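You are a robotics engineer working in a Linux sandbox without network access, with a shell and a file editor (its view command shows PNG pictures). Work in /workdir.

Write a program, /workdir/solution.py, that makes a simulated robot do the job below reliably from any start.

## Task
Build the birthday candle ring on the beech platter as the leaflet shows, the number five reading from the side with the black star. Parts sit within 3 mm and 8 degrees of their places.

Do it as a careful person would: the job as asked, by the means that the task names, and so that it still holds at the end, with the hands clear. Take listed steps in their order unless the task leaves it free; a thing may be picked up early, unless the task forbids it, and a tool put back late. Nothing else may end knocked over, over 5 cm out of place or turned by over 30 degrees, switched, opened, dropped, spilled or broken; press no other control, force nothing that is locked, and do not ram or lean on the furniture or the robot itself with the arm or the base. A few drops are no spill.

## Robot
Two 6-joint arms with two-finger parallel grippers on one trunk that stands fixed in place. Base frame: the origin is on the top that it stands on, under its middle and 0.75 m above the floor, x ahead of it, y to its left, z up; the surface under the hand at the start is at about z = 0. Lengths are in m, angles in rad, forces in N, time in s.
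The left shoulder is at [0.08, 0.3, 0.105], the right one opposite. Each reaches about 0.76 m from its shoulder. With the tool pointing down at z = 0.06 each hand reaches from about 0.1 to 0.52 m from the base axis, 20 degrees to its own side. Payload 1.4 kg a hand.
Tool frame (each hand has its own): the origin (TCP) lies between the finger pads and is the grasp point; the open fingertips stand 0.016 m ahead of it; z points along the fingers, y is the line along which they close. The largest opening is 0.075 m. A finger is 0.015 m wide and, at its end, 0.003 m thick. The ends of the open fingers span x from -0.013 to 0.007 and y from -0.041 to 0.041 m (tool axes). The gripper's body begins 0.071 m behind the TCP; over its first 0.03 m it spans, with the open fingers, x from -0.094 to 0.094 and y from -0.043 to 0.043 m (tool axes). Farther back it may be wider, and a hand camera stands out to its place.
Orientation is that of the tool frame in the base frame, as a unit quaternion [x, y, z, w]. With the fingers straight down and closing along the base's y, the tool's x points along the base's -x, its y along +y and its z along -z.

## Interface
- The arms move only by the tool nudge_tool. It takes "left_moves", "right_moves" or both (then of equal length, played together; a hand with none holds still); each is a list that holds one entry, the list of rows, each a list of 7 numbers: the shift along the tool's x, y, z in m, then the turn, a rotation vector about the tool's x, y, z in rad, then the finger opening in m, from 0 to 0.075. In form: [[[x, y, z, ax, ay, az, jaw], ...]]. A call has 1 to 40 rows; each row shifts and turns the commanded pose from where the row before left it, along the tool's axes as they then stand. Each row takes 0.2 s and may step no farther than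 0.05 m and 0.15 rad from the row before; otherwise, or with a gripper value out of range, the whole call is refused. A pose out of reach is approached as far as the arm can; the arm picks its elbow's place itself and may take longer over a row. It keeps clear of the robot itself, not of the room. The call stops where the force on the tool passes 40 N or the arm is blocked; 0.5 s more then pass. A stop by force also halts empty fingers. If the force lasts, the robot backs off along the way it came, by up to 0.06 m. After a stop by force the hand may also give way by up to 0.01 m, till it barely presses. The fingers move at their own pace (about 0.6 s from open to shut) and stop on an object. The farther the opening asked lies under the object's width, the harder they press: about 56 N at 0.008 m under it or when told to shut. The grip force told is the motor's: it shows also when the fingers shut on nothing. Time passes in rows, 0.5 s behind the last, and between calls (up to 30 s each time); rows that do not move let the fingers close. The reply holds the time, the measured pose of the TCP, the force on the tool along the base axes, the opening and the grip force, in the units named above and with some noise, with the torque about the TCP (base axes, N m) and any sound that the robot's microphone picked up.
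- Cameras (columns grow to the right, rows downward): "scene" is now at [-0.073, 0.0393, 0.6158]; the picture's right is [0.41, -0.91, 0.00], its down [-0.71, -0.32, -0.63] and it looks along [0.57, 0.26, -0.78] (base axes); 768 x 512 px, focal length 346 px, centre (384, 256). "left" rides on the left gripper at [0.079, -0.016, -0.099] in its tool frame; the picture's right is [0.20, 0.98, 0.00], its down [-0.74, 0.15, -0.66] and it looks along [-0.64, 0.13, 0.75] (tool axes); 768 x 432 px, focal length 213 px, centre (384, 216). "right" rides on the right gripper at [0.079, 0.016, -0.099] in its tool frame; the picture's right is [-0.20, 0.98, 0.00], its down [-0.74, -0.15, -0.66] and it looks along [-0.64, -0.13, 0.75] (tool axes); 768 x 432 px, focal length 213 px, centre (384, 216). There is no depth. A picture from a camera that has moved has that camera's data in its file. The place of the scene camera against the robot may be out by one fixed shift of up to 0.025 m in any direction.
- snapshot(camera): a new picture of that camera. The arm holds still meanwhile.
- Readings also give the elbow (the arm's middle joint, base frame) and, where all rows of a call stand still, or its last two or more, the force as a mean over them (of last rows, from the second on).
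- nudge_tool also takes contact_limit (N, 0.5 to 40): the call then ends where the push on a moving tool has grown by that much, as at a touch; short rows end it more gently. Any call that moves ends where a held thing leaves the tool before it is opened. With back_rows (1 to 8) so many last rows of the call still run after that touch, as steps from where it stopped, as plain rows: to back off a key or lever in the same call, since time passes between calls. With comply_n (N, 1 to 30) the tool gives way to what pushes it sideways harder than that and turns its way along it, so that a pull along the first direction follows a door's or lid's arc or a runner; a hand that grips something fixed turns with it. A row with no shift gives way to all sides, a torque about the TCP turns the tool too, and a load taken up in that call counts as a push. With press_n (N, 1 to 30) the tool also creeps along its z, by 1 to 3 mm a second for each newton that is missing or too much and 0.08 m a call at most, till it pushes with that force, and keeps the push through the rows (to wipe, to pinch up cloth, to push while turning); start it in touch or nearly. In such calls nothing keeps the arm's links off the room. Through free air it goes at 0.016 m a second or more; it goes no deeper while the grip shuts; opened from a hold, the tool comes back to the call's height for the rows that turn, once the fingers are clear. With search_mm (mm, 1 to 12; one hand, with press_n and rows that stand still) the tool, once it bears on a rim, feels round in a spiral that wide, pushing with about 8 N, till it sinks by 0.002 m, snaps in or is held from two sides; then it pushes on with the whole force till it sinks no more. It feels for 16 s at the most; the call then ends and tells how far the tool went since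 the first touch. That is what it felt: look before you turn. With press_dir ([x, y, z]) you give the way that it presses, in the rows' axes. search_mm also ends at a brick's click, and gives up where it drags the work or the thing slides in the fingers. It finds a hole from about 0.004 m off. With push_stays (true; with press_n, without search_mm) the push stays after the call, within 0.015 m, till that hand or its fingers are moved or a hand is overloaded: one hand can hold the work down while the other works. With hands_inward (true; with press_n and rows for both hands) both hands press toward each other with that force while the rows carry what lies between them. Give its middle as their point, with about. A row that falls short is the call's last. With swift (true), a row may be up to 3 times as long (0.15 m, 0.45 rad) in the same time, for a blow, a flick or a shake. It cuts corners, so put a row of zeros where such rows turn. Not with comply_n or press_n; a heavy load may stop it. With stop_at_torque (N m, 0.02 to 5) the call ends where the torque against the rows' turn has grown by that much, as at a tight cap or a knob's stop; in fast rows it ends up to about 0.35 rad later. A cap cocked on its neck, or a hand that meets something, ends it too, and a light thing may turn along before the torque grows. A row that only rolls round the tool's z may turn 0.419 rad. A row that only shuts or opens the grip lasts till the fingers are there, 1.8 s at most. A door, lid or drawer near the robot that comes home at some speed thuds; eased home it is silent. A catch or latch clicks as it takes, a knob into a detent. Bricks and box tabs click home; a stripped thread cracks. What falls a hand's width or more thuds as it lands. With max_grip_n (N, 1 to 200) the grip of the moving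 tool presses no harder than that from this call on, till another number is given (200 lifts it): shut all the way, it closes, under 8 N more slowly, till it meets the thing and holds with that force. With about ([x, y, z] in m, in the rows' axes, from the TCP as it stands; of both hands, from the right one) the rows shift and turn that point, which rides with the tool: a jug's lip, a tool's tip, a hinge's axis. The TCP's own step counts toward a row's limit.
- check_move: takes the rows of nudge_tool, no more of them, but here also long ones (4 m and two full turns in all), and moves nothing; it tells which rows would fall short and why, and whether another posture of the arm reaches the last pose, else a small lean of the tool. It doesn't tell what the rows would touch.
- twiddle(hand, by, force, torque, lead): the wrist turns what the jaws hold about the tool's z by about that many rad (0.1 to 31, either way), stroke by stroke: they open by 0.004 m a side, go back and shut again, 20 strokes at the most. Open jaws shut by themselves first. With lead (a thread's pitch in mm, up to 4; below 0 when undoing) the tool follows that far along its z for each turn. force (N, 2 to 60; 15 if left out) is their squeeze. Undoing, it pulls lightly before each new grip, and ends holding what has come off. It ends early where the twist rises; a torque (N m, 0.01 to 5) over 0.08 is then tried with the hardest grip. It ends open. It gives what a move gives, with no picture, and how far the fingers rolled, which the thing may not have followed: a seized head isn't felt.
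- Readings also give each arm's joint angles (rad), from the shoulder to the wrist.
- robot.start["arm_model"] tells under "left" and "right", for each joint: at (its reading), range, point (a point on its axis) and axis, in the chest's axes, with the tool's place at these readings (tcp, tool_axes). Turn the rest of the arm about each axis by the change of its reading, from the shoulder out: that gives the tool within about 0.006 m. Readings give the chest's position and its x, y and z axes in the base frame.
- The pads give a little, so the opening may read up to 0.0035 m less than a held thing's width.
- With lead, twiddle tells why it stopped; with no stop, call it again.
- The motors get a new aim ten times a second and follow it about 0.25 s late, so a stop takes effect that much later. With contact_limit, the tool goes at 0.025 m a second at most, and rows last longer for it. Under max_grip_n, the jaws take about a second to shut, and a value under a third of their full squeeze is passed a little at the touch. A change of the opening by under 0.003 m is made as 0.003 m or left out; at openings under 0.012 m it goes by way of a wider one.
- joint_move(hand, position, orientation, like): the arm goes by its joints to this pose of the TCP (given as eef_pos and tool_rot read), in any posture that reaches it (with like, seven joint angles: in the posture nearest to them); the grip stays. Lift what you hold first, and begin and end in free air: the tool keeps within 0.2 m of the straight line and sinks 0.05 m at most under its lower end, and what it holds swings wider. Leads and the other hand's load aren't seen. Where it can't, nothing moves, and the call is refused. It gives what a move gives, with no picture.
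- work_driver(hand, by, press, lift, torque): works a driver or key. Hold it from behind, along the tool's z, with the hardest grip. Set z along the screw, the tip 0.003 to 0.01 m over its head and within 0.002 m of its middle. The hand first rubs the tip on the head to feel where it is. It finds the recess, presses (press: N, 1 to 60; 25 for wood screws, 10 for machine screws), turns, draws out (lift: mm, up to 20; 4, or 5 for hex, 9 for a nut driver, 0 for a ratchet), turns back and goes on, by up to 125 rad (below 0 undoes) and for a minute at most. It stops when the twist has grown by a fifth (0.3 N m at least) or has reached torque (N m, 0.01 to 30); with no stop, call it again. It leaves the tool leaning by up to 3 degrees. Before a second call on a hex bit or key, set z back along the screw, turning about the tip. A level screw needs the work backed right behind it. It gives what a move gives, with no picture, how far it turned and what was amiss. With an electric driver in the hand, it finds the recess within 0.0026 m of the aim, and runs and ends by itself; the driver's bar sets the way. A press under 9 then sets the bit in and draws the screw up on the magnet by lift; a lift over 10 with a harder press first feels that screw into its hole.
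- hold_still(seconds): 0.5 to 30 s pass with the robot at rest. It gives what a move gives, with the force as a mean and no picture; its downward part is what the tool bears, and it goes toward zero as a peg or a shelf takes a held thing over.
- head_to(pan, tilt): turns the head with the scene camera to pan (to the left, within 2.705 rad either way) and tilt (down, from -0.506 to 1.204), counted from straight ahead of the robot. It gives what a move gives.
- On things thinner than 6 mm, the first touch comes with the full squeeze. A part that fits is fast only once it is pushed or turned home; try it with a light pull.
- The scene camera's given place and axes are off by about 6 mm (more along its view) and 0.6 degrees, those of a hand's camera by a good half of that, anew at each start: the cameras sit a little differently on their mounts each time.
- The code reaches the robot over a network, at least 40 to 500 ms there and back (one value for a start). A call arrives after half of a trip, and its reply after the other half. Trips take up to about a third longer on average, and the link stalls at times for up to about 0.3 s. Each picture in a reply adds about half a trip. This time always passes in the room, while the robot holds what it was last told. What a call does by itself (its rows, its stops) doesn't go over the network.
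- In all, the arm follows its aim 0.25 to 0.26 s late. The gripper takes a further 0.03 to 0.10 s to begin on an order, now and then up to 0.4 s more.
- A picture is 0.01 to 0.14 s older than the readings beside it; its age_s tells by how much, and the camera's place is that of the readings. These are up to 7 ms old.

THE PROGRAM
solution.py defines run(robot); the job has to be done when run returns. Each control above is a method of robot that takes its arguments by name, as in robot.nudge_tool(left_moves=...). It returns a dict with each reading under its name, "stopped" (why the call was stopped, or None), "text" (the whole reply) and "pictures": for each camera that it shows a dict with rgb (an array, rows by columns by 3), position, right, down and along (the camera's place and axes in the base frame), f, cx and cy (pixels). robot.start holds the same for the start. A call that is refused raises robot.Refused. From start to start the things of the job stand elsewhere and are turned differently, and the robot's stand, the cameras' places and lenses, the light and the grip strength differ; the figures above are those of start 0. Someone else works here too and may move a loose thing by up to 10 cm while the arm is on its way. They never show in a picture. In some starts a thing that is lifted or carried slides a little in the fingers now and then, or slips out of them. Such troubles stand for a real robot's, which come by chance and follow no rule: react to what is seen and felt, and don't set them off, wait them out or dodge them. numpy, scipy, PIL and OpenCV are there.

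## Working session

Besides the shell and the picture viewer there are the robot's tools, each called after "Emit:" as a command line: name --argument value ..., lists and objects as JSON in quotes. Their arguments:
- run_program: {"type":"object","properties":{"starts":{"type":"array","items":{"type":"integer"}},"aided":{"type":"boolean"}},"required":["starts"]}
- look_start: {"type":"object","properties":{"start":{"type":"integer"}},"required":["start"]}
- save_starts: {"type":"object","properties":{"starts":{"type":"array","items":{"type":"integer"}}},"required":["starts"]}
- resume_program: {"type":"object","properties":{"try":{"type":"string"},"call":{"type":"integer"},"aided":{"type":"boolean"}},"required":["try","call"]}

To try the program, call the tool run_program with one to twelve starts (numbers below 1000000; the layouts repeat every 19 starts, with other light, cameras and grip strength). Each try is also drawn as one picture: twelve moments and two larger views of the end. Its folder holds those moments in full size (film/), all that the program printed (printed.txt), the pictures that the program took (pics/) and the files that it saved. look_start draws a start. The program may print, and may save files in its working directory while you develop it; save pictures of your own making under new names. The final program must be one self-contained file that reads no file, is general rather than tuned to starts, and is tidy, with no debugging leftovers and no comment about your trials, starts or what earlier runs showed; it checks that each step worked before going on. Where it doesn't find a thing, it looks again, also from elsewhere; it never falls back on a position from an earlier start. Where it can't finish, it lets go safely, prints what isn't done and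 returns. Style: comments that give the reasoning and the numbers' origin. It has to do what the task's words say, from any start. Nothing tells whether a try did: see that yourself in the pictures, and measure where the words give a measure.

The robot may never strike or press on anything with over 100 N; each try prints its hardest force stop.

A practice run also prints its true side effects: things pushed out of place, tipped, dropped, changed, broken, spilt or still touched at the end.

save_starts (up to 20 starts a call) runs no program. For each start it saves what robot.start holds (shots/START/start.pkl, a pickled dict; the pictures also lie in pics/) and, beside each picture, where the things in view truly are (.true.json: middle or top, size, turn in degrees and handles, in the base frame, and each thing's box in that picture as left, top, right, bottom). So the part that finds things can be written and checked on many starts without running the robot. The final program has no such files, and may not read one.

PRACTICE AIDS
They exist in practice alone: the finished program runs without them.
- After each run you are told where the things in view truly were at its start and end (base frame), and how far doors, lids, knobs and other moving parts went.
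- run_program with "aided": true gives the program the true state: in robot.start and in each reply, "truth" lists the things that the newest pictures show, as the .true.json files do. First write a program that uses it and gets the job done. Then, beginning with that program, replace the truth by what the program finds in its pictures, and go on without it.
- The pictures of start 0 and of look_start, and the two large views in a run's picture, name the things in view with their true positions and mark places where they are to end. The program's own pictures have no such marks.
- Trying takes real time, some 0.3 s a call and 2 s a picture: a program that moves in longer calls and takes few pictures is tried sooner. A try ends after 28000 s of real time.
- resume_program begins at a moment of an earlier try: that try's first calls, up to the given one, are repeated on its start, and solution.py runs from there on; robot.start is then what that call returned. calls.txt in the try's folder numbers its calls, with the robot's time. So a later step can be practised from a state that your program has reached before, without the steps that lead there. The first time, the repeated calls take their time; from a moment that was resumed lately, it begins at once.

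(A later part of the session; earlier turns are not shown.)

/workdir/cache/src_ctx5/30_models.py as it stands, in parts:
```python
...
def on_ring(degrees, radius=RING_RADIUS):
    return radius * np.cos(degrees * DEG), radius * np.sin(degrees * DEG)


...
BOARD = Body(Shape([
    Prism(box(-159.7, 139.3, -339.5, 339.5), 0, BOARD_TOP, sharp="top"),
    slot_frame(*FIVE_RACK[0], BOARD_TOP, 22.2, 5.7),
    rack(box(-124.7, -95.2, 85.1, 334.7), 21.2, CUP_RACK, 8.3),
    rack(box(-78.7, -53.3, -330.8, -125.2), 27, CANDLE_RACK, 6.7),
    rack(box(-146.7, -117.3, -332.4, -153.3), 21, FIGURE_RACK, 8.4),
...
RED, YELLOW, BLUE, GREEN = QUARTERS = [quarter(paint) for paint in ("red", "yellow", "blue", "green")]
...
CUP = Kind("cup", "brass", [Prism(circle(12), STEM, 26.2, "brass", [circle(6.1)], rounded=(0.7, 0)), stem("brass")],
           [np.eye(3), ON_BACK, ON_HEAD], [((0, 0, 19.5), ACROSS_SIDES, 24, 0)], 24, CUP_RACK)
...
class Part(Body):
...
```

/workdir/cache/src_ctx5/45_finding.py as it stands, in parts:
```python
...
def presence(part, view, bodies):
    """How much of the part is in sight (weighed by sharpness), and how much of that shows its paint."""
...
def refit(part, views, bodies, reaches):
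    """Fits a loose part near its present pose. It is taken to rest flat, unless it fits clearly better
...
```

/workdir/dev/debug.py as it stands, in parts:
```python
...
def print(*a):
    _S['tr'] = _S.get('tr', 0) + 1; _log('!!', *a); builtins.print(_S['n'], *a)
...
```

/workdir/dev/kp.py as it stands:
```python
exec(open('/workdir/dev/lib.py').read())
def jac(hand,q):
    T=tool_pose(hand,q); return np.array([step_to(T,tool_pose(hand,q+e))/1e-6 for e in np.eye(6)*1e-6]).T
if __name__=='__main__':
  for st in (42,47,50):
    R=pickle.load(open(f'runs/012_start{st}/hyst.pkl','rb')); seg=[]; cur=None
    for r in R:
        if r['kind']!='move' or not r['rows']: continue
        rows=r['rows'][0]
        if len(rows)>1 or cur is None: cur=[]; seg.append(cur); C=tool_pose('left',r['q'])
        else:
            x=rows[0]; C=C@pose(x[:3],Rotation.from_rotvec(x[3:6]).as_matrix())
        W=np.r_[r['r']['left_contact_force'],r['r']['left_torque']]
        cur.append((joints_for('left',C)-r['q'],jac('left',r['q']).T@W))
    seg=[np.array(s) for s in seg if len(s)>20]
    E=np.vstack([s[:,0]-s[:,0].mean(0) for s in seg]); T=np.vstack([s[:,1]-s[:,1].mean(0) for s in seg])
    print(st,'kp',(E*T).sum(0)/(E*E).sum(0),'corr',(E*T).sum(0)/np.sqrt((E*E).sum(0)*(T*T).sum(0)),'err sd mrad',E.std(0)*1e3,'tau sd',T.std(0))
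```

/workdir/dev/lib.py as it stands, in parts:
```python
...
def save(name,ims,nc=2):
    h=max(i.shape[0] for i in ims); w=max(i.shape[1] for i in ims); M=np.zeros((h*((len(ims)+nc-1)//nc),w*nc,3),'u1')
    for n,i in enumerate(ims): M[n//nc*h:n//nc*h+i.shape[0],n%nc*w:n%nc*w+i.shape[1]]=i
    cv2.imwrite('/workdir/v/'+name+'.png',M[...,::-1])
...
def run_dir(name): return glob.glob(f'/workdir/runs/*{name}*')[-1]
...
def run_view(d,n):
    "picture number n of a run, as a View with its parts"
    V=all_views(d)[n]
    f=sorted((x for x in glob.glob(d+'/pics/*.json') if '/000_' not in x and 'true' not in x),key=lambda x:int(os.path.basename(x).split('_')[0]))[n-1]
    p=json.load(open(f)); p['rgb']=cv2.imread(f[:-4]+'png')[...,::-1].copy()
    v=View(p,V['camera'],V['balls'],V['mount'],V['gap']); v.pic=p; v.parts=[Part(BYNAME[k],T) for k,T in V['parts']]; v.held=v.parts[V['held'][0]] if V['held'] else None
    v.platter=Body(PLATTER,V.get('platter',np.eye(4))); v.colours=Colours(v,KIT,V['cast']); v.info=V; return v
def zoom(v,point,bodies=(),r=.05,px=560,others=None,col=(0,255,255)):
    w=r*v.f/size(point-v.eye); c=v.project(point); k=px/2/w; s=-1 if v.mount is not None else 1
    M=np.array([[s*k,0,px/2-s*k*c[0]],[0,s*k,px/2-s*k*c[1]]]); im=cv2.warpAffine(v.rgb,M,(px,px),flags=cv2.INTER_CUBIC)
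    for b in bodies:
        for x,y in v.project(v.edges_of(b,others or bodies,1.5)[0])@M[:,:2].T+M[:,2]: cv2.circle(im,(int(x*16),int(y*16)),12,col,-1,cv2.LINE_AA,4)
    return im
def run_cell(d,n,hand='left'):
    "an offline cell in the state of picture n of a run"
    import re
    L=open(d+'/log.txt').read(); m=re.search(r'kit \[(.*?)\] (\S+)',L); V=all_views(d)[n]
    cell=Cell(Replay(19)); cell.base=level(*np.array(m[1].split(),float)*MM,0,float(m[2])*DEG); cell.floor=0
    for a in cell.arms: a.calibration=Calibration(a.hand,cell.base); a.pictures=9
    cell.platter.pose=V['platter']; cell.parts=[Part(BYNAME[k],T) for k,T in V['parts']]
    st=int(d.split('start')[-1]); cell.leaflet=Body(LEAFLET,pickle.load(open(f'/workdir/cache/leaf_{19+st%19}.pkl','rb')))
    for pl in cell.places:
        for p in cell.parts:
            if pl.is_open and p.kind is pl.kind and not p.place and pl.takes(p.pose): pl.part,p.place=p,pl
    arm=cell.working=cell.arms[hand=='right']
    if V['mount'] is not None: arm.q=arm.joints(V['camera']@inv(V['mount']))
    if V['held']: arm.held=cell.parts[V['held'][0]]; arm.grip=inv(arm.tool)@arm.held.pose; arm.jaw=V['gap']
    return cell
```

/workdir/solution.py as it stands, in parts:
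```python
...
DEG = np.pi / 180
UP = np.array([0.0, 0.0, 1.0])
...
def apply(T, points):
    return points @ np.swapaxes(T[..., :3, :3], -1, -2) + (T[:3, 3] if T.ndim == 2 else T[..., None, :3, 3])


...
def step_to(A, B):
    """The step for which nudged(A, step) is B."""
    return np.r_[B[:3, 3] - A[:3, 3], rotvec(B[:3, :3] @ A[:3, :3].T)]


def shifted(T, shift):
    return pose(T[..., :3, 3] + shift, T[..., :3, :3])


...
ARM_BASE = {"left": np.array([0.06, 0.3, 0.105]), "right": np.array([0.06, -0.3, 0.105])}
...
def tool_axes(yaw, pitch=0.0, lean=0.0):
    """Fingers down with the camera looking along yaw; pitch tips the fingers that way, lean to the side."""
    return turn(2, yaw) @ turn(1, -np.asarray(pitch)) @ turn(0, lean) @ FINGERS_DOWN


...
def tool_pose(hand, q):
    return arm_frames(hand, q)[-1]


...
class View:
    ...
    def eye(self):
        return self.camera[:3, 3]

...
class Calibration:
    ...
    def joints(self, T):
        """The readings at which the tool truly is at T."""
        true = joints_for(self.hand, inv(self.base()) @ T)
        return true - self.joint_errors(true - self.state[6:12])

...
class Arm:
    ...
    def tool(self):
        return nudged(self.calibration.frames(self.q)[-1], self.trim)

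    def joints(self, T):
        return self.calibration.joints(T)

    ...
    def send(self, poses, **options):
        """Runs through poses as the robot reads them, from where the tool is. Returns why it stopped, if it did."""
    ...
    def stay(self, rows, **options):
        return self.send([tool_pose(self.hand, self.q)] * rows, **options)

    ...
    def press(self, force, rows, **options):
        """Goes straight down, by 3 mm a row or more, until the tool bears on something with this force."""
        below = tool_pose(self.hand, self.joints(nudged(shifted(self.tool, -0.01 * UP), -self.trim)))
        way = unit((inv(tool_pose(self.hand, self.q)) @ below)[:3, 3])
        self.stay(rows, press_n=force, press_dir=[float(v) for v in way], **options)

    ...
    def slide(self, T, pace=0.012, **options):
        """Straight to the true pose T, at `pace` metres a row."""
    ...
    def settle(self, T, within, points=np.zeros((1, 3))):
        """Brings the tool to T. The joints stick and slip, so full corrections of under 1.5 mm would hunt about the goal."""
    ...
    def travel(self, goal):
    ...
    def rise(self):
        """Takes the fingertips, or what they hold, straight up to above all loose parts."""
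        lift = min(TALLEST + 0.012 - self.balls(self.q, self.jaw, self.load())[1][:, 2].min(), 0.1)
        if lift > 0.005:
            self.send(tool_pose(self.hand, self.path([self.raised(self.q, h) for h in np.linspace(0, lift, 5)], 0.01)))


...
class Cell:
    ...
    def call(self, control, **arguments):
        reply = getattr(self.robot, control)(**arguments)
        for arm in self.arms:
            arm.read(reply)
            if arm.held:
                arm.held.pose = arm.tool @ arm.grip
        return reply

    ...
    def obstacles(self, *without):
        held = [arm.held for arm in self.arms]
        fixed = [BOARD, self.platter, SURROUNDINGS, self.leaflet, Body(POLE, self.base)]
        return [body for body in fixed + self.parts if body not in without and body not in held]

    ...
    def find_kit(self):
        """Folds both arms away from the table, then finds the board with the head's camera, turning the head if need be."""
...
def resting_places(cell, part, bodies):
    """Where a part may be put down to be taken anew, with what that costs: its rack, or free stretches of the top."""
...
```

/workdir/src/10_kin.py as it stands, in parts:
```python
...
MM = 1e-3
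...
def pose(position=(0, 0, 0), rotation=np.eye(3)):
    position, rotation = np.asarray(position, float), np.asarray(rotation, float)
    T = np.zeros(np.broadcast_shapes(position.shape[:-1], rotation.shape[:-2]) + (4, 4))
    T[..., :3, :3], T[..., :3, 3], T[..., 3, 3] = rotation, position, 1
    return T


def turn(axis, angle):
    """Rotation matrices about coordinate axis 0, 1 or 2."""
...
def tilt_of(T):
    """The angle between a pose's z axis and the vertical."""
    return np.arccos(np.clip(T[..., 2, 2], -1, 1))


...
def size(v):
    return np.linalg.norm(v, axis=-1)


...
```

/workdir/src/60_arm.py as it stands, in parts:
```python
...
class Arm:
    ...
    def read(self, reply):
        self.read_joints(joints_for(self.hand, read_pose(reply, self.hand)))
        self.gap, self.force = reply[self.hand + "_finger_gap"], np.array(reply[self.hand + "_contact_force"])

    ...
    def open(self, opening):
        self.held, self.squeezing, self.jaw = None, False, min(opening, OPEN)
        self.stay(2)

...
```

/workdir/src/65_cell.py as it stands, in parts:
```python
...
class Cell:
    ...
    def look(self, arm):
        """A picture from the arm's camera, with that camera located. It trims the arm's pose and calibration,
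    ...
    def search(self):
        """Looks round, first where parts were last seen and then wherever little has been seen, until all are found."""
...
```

```bash
cd /workdir
cat > dev/z1.py <<'E'
exec(open('/workdir/dev/lib.py').read())
import re
FL=pose((0,0,.0181))@pose(rotation=turn(1,np.pi))@pose((0,0,-.0181))
ims=[]
for r in ('014_start79','014_start83','014_start82'):
    d=run_dir(r); L=open(d+'/log.txt').read().split('\n'); pic=0
    for l in L:
        m=re.search(r'look c\d+ p(\d+)',l)
        if m: pic=int(m[1])
        if l.startswith('  easure cup') or l.startswith('  seated cup'):
            v=run_view(d,pic)
            if 'easure' in l:
                at=np.array(re.search(r'at \[(.*?)\]',l)[1].split(),float)*MM; p=min(v.parts,key=lambda p:size(p.pose[:3,3]-at))
                if tilt_of(p.pose)<.3: continue
            else:
                a=float(l.split()[3]); p=min((p for p in v.parts if p.kind is CUP),key=lambda p:size(p.pose[:2,3]-np.array(on_ring(a))*MM))
            B=[BOARD,v.platter,*v.parts]; O=[b for b in B if b is not p]; s=[]
            for T in (p.pose,p.pose@FL):
                q=Part(CUP,T); f=refit(q,[v],O,(4,3,2.5)); s.append('%.2f n%d pt%.2f'%(f.support,f.count,presence(q,v,O)[1]))
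            print(r[-2:],pic,l[:34],p.middle*1e3,s)
            if float(s[1][:4])>float(s[0][:4])-.1: im=zoom(v,p.middle,[p],r=.03,px=300,others=B); cv2.putText(im,r[-2:]+' p%d'%pic,(5,20),0,.6,(255,255,255),2); ims.append(im)
save('a',ims,5)
E
python3 dev/z1.py
```

```text
79 45   seated cup at 22.5 degrees True  [76.76 32.1  50.24] ['0.80 n86 pt0.44', '0.46 n68 pt0.51']
79 52   seated cup at -22.5 degrees True [ 76.96 -32.05  50.36] ['0.86 n87 pt0.46', '0.44 n63 pt0.57']
79 53   easure cup [-0.1  0.2 -0. ] [0.1 [-183.11  116.08   11.97] ['0.82 n75 pt0.86', '0.56 n75 pt0.65']
79 59   seated cup at 67.5 degrees True  [30.32 76.68 50.24] ['0.40 n61 pt0.47', '0.33 n70 pt0.27']
79 60   easure cup [ 1.7 -0.3 -0.8] [ 0. [163.35  30.87  12.49] ['0.79 n98 pt0.81', '0.60 n118 pt0.90']
79 64   easure cup [ 1.2 -1.3 -0. ] [-0. [-68.92 248.62  22.96] ['0.77 n112 pt0.64', '0.57 n116 pt0.71']
79 65   easure cup [-0.2 -0.   0. ] [-0. [-69.03 248.75  23.02] ['0.77 n74 pt1.00', '0.59 n71 pt0.73']
79 71   seated cup at -67.5 degrees True [ 30.67 -76.55  50.36] ['0.29 n41 pt0.43', '0.53 n58 pt0.39']
79 72   easure cup [ 1.3 -1.3  0. ] [-0. [-160.93  370.08   11.91] ['0.74 n105 pt0.94', '0.52 n120 pt0.88']
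79 76   easure cup [ 4.1  1.2 -2.7] [ 0. [-65.91 251.06  21.15] ['0.77 n104 pt0.55', '0.63 n108 pt0.58']
79 77   easure cup [-2.8 -0.5  2.7] [0.  [-68.71 250.69  22.99] ['0.76 n100 pt0.84', '0.51 n114 pt0.86']
79 81   easure cup [-1.7  0.4  0. ] [0.  [-71.62 250.4   22.98] ['0.77 n103 pt0.77', '0.55 n119 pt0.77']
79 82   easure cup [-0.2 -0.3 -0.1] [ 0. [-71.67 250.27  22.97] ['0.84 n129 pt0.41', '0.70 n107 pt0.30']
79 87   seated cup at -157.5 degrees Fal [-75.45 -29.89  50.28] ['0.90 n103 pt0.91', '0.32 n67 pt0.78']
79 193   easure cup [ 1.6 -0.1 -1.4] [0.8 [ 87.86 -34.65  64.61] ['0.14 n69 pt0.89', '0.23 n82 pt0.73']
79 198   easure cup [ 0.  -1.1 -0. ] [-0. [-69.98 248.83  23.02] ['0.59 n77 pt0.71', '0.80 n76 pt0.95']
79 199   easure cup [ 3.7  0.4 -0.2] [-0. [-66.32 249.75  22.82] ['0.59 n106 pt0.66', '0.64 n88 pt0.68']
79 205   seated cup at -22.5 degrees Fals [ 80.05 -31.26  50.36] ['0.20 n90 pt0.55', '0.21 n90 pt0.55']
83 56   seated cup at 22.5 degrees True  [76.74 32.06 50.23] ['0.82 n87 pt0.42', '0.52 n70 pt0.52']
83 62   seated cup at -22.5 degrees True [ 76.41 -31.71  50.32] ['0.79 n95 pt0.87', '0.39 n73 pt0.66']
83 68   seated cup at 67.5 degrees True  [31.66 76.87 50.23] ['0.76 n100 pt0.80', '0.38 n74 pt0.60']
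83 69   easure cup [ 1.3 -1.3  0. ] [ 0. [182.17 -48.94  12.01] ['0.40 n116 pt0.85', '0.78 n103 pt0.91']
83 73   easure cup [ 0.4  0.2 -0.1] [0.  [ 90.68 310.23  22.95] ['0.43 n129 pt0.84', '0.71 n114 pt0.74']
83 74   easure cup [ 0.2 -0.7  0.5] [-3. [ 90.67 309.54  24.25] ['0.62 n88 pt0.74', '0.80 n86 pt1.00']
83 79   seated cup at -67.5 degrees True [ 30.7  -77.39  50.32] ['0.59 n68 pt0.48', '0.27 n78 pt0.34']
83 80   easure cup [-0.2 -0.1  0. ] [ 0. [-188.64  178.88   12.  ] ['0.86 n109 pt0.96', '0.66 n107 pt0.67']
83 81   easure cup [0. 0. 0.] [-0.1 -0.  [-188.6   178.85   12.01] ['0.90 n125 pt0.91', '0.61 n114 pt0.72']
82 65   seated cup at 22.5 degrees True  [76.8  32.58 50.27] ['0.67 n92 pt0.52', '0.42 n72 pt0.60']
82 72   seated cup at -22.5 degrees True [ 76.94 -31.29  50.37] ['0.87 n89 pt0.55', '0.40 n73 pt0.63']
82 79   seated cup at 67.5 degrees True  [31.15 76.78 50.27] ['0.74 n93 pt0.50', '0.33 n74 pt0.58']
82 86   easure cup [-0.3  0.   0.1] [-0. [-137.33  363.65   11.99] ['0.73 n122 pt0.92', '0.57 n132 pt0.92']
82 91   easure cup [-0.7 -0.6 -0.1] [-0. [-240.72  269.56   11.83] ['0.68 n116 pt0.92', '0.50 n130 pt0.78']
82 92   easure cup [ 0.2 -0.5  0.1] [0.1 [-240.53  268.73   11.98] ['0.63 n83 pt0.98', '0.48 n83 pt0.72']
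82 97   seated cup at -67.5 degrees True [ 31.19 -75.83  50.37] ['0.40 n76 pt0.42', '0.24 n81 pt0.28']
```

View /workdir/v/a.png

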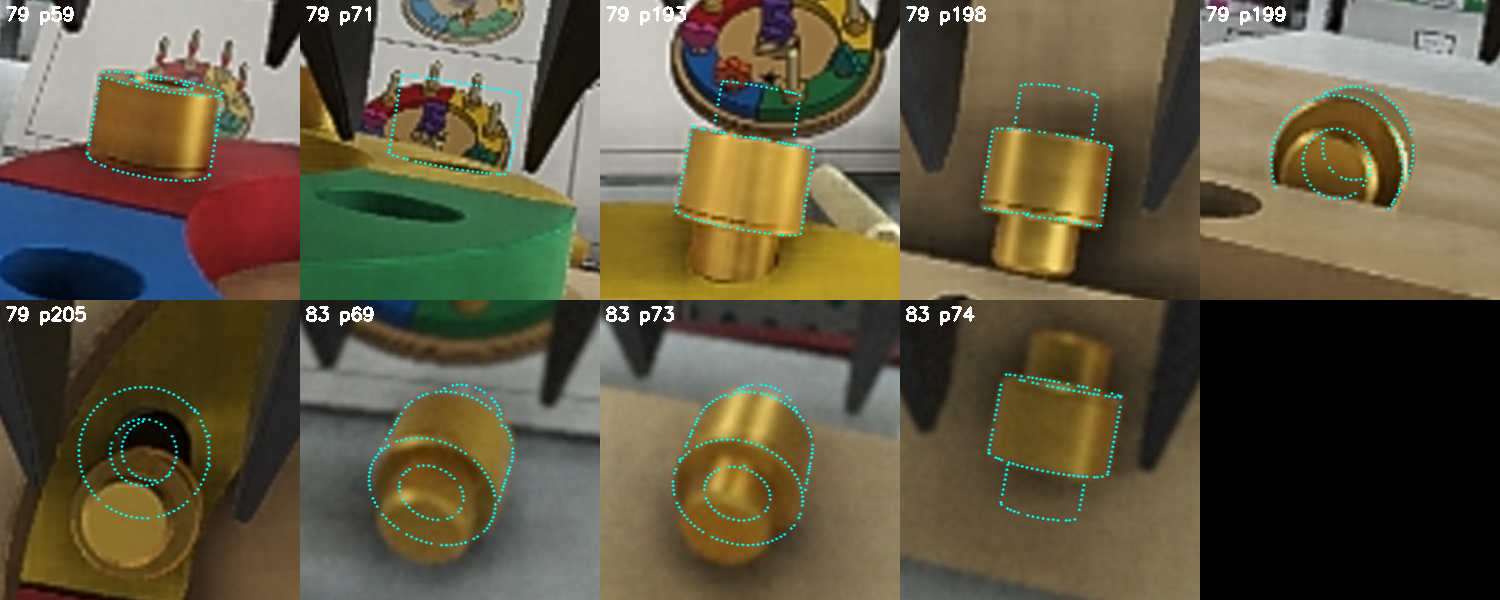

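```bash
cd /workdir; sed -n 438,487p runs/014_start79/log.txt | cut -c1-170; cat > dev/z1.py <<'E'
exec(open('/workdir/dev/lib.py').read())
d=run_dir('014_start79'); ims=[]
for n in range(66,72):
    v=run_view(d,n); B=[BOARD,v.platter,*v.parts]; p=v.held or min(v.parts,key=lambda p:size(p.middle-(.031,-.077,.05)))
    ims+=[zoom(v,p.middle,[p]+[b for b in v.parts if b.kind is YELLOW],r=.04,px=480,others=B)]
save('a',ims,3)
E
python3 dev/z1.py
```

```text
TAKE cup [-68.9 248.6  23. ] -> cup at -67.5 degrees left cost 3.9 tooltilt 38 spot [ 1.   0.  13.5] grip [ 0.   0.  19.5] cpu 54
   c286 t565 l rows17  tool[-58.7 237.2  61.3] gap34.8 F[-4.  -1.9  1.6]  
  look c287 p65 sup0.73 n1160 blur0.95 trim [ 1.9 -1.6  0. ] [ 0.1 -0.4 -0.5] cpu0.2 
  easure cup [-0.2 -0.   0. ] [-0.1 -0.   0.8] sup 0.80 0.82 0.79 0.78 0.79 0.81 0.78 0.78 n 74 at [-78.3 258.   23. ] tilt 90.0
   c288 t567 l rows1  tool[-57.4 238.6  57.8] gap34.8 F[-3.7 -2.1  0.2]  
   c289 t569 l rows5 {'contact_limit': 10} tool[-58.7 238.6  34.9] gap34.8 F[-3.2 -1.3  1.1]  
   c290 t570 l rows1  tool[-58.8 238.2  32.8] gap34.8 F[-3.3 -1.3  0.5]  
   c291 t572 l rows3 {'max_grip_n': 60} tool[-58.8 238.1  32.6] gap22.9 F[1.8 1.3 0.5]  
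  look c292 p66 sup0.72 n981 blur0.94 trim [ 0.8 -0.4 -0.6] [ 0.1  0.  -0.1] cpu0.2 
  STAND   cup [-0.4 -0.2  0. ] [-0.2  0.3  0.5] sup 0.69 0.66 n 80 at [-78.7 257.8  23.1] tilt 90.0
   c293 t575 l rows5  tool[-59.  238.9  54.7] foot[-78.  257.5  45.8] gap22.9 F[-0.5 -0.3 -1.5]  
PUT cup at -67.5 degrees [ 31.2 -77.2  37.3] rim 47.3
   c294 t582 l rows28  tool[ 22.6 -77.1  90.4] foot[ 31.4 -77.   63.8] gap22.8 F[ 2.  -0.6  1.8]  
  look c295 p67 sup0.67 n1647 blur1.04 trim [-0.3 -1.6  0.3] [-0.1 -0.1 -0.1] cpu0.4 
  air   cup [-0. -0.  0.] [ 0. -0. -0.] sup 0.64 0.71 n 81 at [ 31.9 -79.1  64.5] tilt 0.2
  easure_carrier yellow quarter [-0.2  0.2  0. ] [ 0.   0.  -0.4] sup 0.69 0.72 n 301 at [ 53.1 -54.2  29.3] tilt 0.0
   c296 t585 l rows1  tool[ 20.4 -77.   88.3] foot[ 29.2 -77.2  61.7] gap22.8 F[ 2.2 -1.6  2.4]  
   c297 t586 l rows1  tool[ 21.2 -76.6  87.9] foot[ 30.  -76.7  61.3] gap22.8 F[-2.8  0.6 -0.1]  
   c298 t588 l rows3 {'contact_limit': 10} tool[ 23.  -76.9  78.3] foot[ 31.9 -76.9  51.8] gap22.8 F[-0.9 -0.5  2.2]  
   c299 t589 l rows1  tool[ 22.5 -77.   75. ] foot[ 31.4 -76.9  48.5] gap22.8 F[0.2 1.  2. ]  
   c300 t590 l rows1  tool[ 21.9 -76.7  74.3] foot[ 30.9 -76.7  47.8] gap22.8 F[ 1.8 -0.6  2.1]  
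  look c301 p68 sup0.62 n1573 blur1.03 trim [ 0.6 -0.5 -0.2] [-0.  -0.   0.5] cpu0.3 
  air   cup [-0.  0.  0.] [-0. -0.  0.] sup 0.71 0.73 n 79 at [ 32.5 -75.5  47.7] tilt 0.0
  easure_carrier yellow quarter [-0.2  0.3  0. ] [-0.   0.   0.1] sup 0.68 0.77 n 251 at [ 52.9 -53.9  29.3] tilt 0.0
   c302 t592 l rows1  tool[ 22.3 -77.1  75.8] foot[ 31.5 -77.2  49.4] gap22.8 F[ 2.2 -0.1  1.7]  
   c303 t594 l rows1  tool[ 21.9 -76.9  75.3] foot[ 31.  -77.   48.8] gap22.8 F[-0.4 -1.  -0.7]  
   c304 t595 l rows1  tool[ 21.3 -75.7  76. ] foot[ 30.2 -75.8  49.5] gap22.8 F[-2.4  0.1 -1.9]  
   c305 t596 l rows1  tool[ 21.3 -76.5  74.2] foot[ 30.  -76.4  47.6] gap22.8 F[-0.4  0.6  1.9]  
   c306 t598 l rows1  tool[ 21.8 -77.1  74.8] foot[ 30.6 -77.   48.2] gap22.8 F[ 1.6 -0.8  1. ]  
   c307 t599 l rows1  tool[ 21.5 -76.4  75.9] foot[ 30.5 -76.5  49.4] gap22.8 F[ 2.4 -1.9  1.8]  
  look c308 p69 sup0.64 n1587 blur1.03 trim [ 0.6 -0.4 -0. ] [-0.  -0.   0.4] cpu0.3 
  air   cup [-0. -0. -0.] [ 0. -0. -0.] sup 0.61 0.72 n 80 at [ 31.3 -76.2  50.1] tilt 0.4
  easure_carrier yellow quarter [-0.1 -0.1  0. ] [-0. -0.  0.] sup 0.68 0.78 n 256 at [ 52.8 -54.   29.3] tilt 0.0
   c309 t601 l rows1  tool[ 21.2 -77.   75.6] foot[ 30.3 -77.   49.2] gap22.8 F[1.4 1.1 0.6]  
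   c310 t602 l rows1  tool[ 21.9 -76.4  74.9] foot[ 30.7 -76.4  48.3] gap22.8 F[-0.9 -1.8  1.4]  
  look c311 p70 sup0.64 n1590 blur1.03 trim [ 0.4  0.1 -0.2] [-0.   0.   0.5] cpu0.4 
  air   cup [ 0. -0.  0.] [-0. -0.  0.] sup 0.68 0.70 n 80 at [ 31.6 -75.3  49.9] tilt 0.1
  easure_carrier yellow quarter [0.1 0.1 0. ] [ 0.   0.  -0.1] sup 0.68 0.74 n 261 at [ 52.9 -53.9  29.3] tilt 0.0
  PUSH off(tool x,y) 0.91 1.25 h 12.6 rot [-0.1 -0.   0.3]
   c312 t606 l rows7 {'press_n': 6} tool[ 22.8 -75.8  69.1] foot[ 31.9 -76.   42.7] gap22.8 F[-4.9  0.1  9.9]  
   c313 t608 l rows6 {'press_n': 14} tool[ 29.  -76.7  67.8] foot[ 39.  -77.   41.7] gap22.6 F[-9.6  1.5 15. ]  
   c314 t610 l rows6 {'press_n': 27} tool[ 50.9 -80.   62. ] foot[ 64.4 -80.8  37.5] gap22.6 F[-4.   0.6 15.3]  
   c315 t611 l rows1  tool[ 49.1 -79.2  63.7] foot[ 62.  -79.9  38.9] gap22.6 F[2.5 0.2 5.1]  
  PUSHED True off(tool x,y) 31.31 -3.54 h 1.7 rot [-1.7 -8.9  0.7]
RELEASE held-home [31.3 -3.4  1.7] [-1.7 -8.9  0.7]
   c316 t613 l rows2  tool[ 44.1 -78.3  57.9] gap35.5 F[-0.4  1.2  6.1]  
   c317 t615 l rows4  tool[ 27.5 -74.1  62.4] gap35.5 F[ 1.8 -0.1 -3.2]  
  look c318 p71 sup0.62 n1415 blur1.02 trim [ 0.3  0.6 -0.3] [ 0.1 -0.1  0.6] cpu0.4 
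  easure_carrier yellow quarter [0.3 0.3 0. ] [ 0.  -0.   0.2] sup 0.67 0.82 n 160 at [ 53.2 -53.5  29.3] tilt 0.0
  seated cup at -67.5 degrees True sup 0.39 n 63 [-0.3 -0.1 -0.4] [-0.1  0.1  0. ]
```

View /workdir/v/a.png

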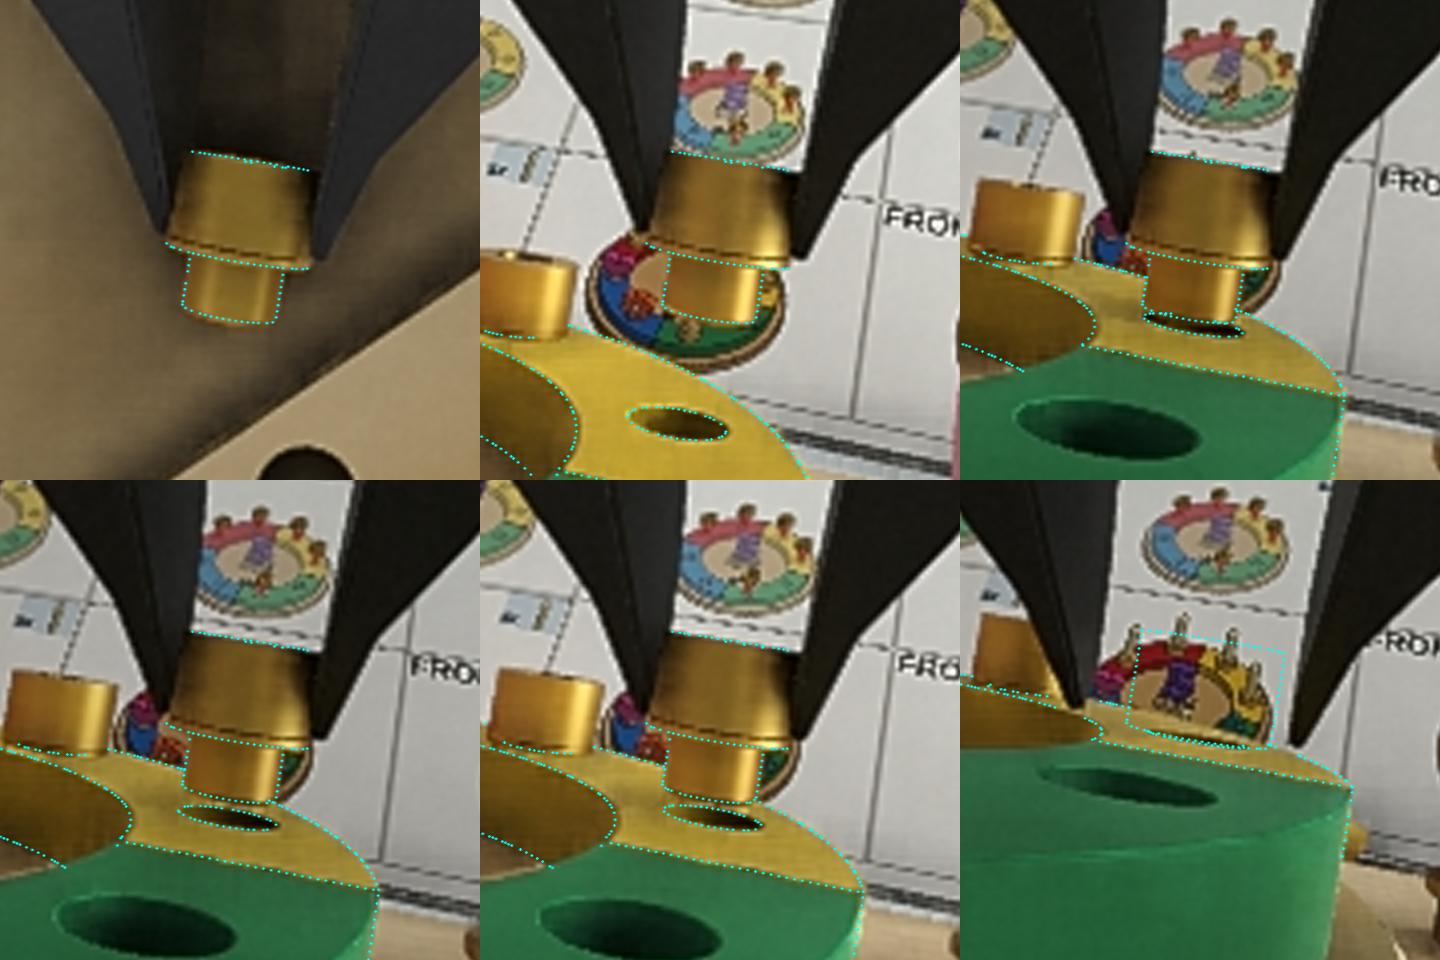

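```bash
cd /workdir
cat > dev/stiff_run.py <<'E'

import pickle
def jac(hand,q):
    T=tool_pose(hand,q); return np.array([step_to(T,tool_pose(hand,q+e))/1e-6 for e in np.eye(6)*1e-6]).T
def run(robot):
    cell=Cell(robot); R=[]; tag=[None]; call=cell.call
    def c(control,**k):
        r=call(control,**k); R.append(dict(tag=tag[0],k=k,r={x:v for x,v in r.items() if x.startswith('left') or x in('time_s','stopped','text')},q=cell.arms[0].q.copy())); return r
    cell.call=c
    try:
        cell.find_kit(); cell.search(); arm=cell.arms[0]; rng=np.random.default_rng(1)
        cup=[p for p in cell.parts if p.kind is CUP][0]
        spot=[p for _,p in resting_places(cell,cup,cell.obstacles()) if p.name=='top'][0].pose[:3,3]; print(spot)
        b=apply(cell.base,ARM_BASE['left']); az=np.arctan2(*(spot-b)[1::-1]); arm.jaw=.02
        for n,(yaw,pitch) in enumerate([(0,0),(0,15),(0,38),(80,20),(0,-25)]):
            tag[0]=None
            T=pose(spot+.022*UP,tool_axes(az+yaw*DEG,pitch*DEG))
            try: arm.travel(arm.joints(shifted(T,.02*UP))); cell.look(arm); arm.settle(T,1*MM)
            except Trouble as t: print(n,t); continue
            tag[0]=(n,'free'); arm.stay(3)
            tag[0]=(n,'touch'); arm.press(3,8); arm.stay(3)
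            # known command steps: down along the strut, then sideways and back
            z=arm.tool[:3,2]*1; tag[0]=(n,'steps')
            for d in [z*2*MM,z*2*MM,(3*MM,0,0),(-6*MM,0,0),(3*MM,0,0),(0,3*MM,0),(0,-6*MM,0),(0,3*MM,0),-z*2*MM,-z*2*MM]:
                P=tool_pose('left',arm.q); arm.send([shifted(P,np.array(d))]+[shifted(P,np.array(d))]*3)
            for mode,opt in (('press',{}),('comply',dict(comply_n=2))):
                tag[0]=None; arm.slide(shifted(arm.tool,.012*UP)); arm.settle(T,1*MM)
                tag[0]=(n,mode)
                try:
                    arm.stay(3); arm.press(4,8,**opt); arm.stay(3)
                    for f in (8,12):
                        arm.press(f,6,**opt); arm.stay(3)
                except robot.Refused as e: print(n,mode,str(e)[:200])
                tag[0]=None; arm.slide(shifted(arm.tool,.035*UP))
            arm.rise()
        # what a blocked move at the robot's own keep-out says
    finally:
        pickle.dump(R,open('stiff.pkl','wb'))
E
cat src/[1-7]*.py dev/stiff_run.py > solution.py; python3 -m pyflakes solution.py
```

```text
python3.13: No module named pyflakes
```

Emit:
run_program --starts '[78]'

```text
start 78: the program ran to its end; ended at 299 s after 182 calls; force stops 0; side effects: none; picture: runs/016_start78/film.png
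truly, at the start (base frame, m): beech platter middle [0.315, 0.366, 0.026], turned -89.0 degrees; red ring quarter middle [0.334, 0.131, 0.02], turned -89.0 degrees; yellow ring quarter middle [0.402, 0.603, 0.02], turned -89.0 degrees; green ring quarter middle [0.322, 0.601, 0.02], turned -89.0 degrees; blue ring quarter middle [0.414, 0.133, 0.02], turned -89.0 degrees; candle cup middle [0.16, 0.495, 0.024], turned 175.0 degrees; birthday candle middle [0.253, 0.224, 0.047], turned -89.0 degrees; candle cup middle [0.132, 0.606, 0.013], turned 126.0 degrees; birthday candle middle [0.254, 0.18, 0.047], turned -89.0 degrees; candle cup middle [0.2, 0.573, 0.024], turned -89.0 degrees; birthday candle middle [0.255, 0.136, 0.047], turned -89.0 degrees; candle cup middle [0.094, 0.667, 0.013], turned -98.0 degrees; birthday candle middle [0.256, 0.092, 0.047], turned -89.0 degrees; candle cup middle [0.087, 0.463, 0.013], turned -150.0 degrees; birthday candle middle [0.257, 0.048, 0.047], turned -89.0 degrees; heart figure middle [0.188, 0.193, 0.034], turned -89.0 degrees
truly, at the end (base frame, m): beech platter middle [0.315, 0.366, 0.026], turned -89.0 degrees; red ring quarter middle [0.334, 0.131, 0.02], turned -89.0 degrees; yellow ring quarter middle [0.402, 0.603, 0.02], turned -89.0 degrees; green ring quarter middle [0.322, 0.601, 0.02], turned -89.0 degrees; blue ring quarter middle [0.414, 0.133, 0.02], turned -89.0 degrees; candle cup middle [0.16, 0.495, 0.024], turned 175.0 degrees; birthday candle middle [0.253, 0.224, 0.047], turned -89.0 degrees; candle cup middle [0.132, 0.606, 0.013], turned 126.0 degrees; birthday candle middle [0.254, 0.18, 0.047], turned -89.0 degrees; candle cup middle [0.2, 0.573, 0.024], turned -89.0 degrees; birthday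 candle middle [0.255, 0.136, 0.047], turned -89.0 degrees; candle cup middle [0.094, 0.667, 0.013], turned -98.0 degrees; birthday candle middle [0.256, 0.092, 0.047], turned -89.0 degrees; candle cup middle [0.087, 0.463, 0.013], turned -150.0 degrees; birthday candle middle [0.257, 0.048, 0.047], turned -89.0 degrees; heart figure middle [0.188, 0.193, 0.034], turned -89.0 degrees
[-0.19001761 -0.32        0.        ]
3 no free way
```

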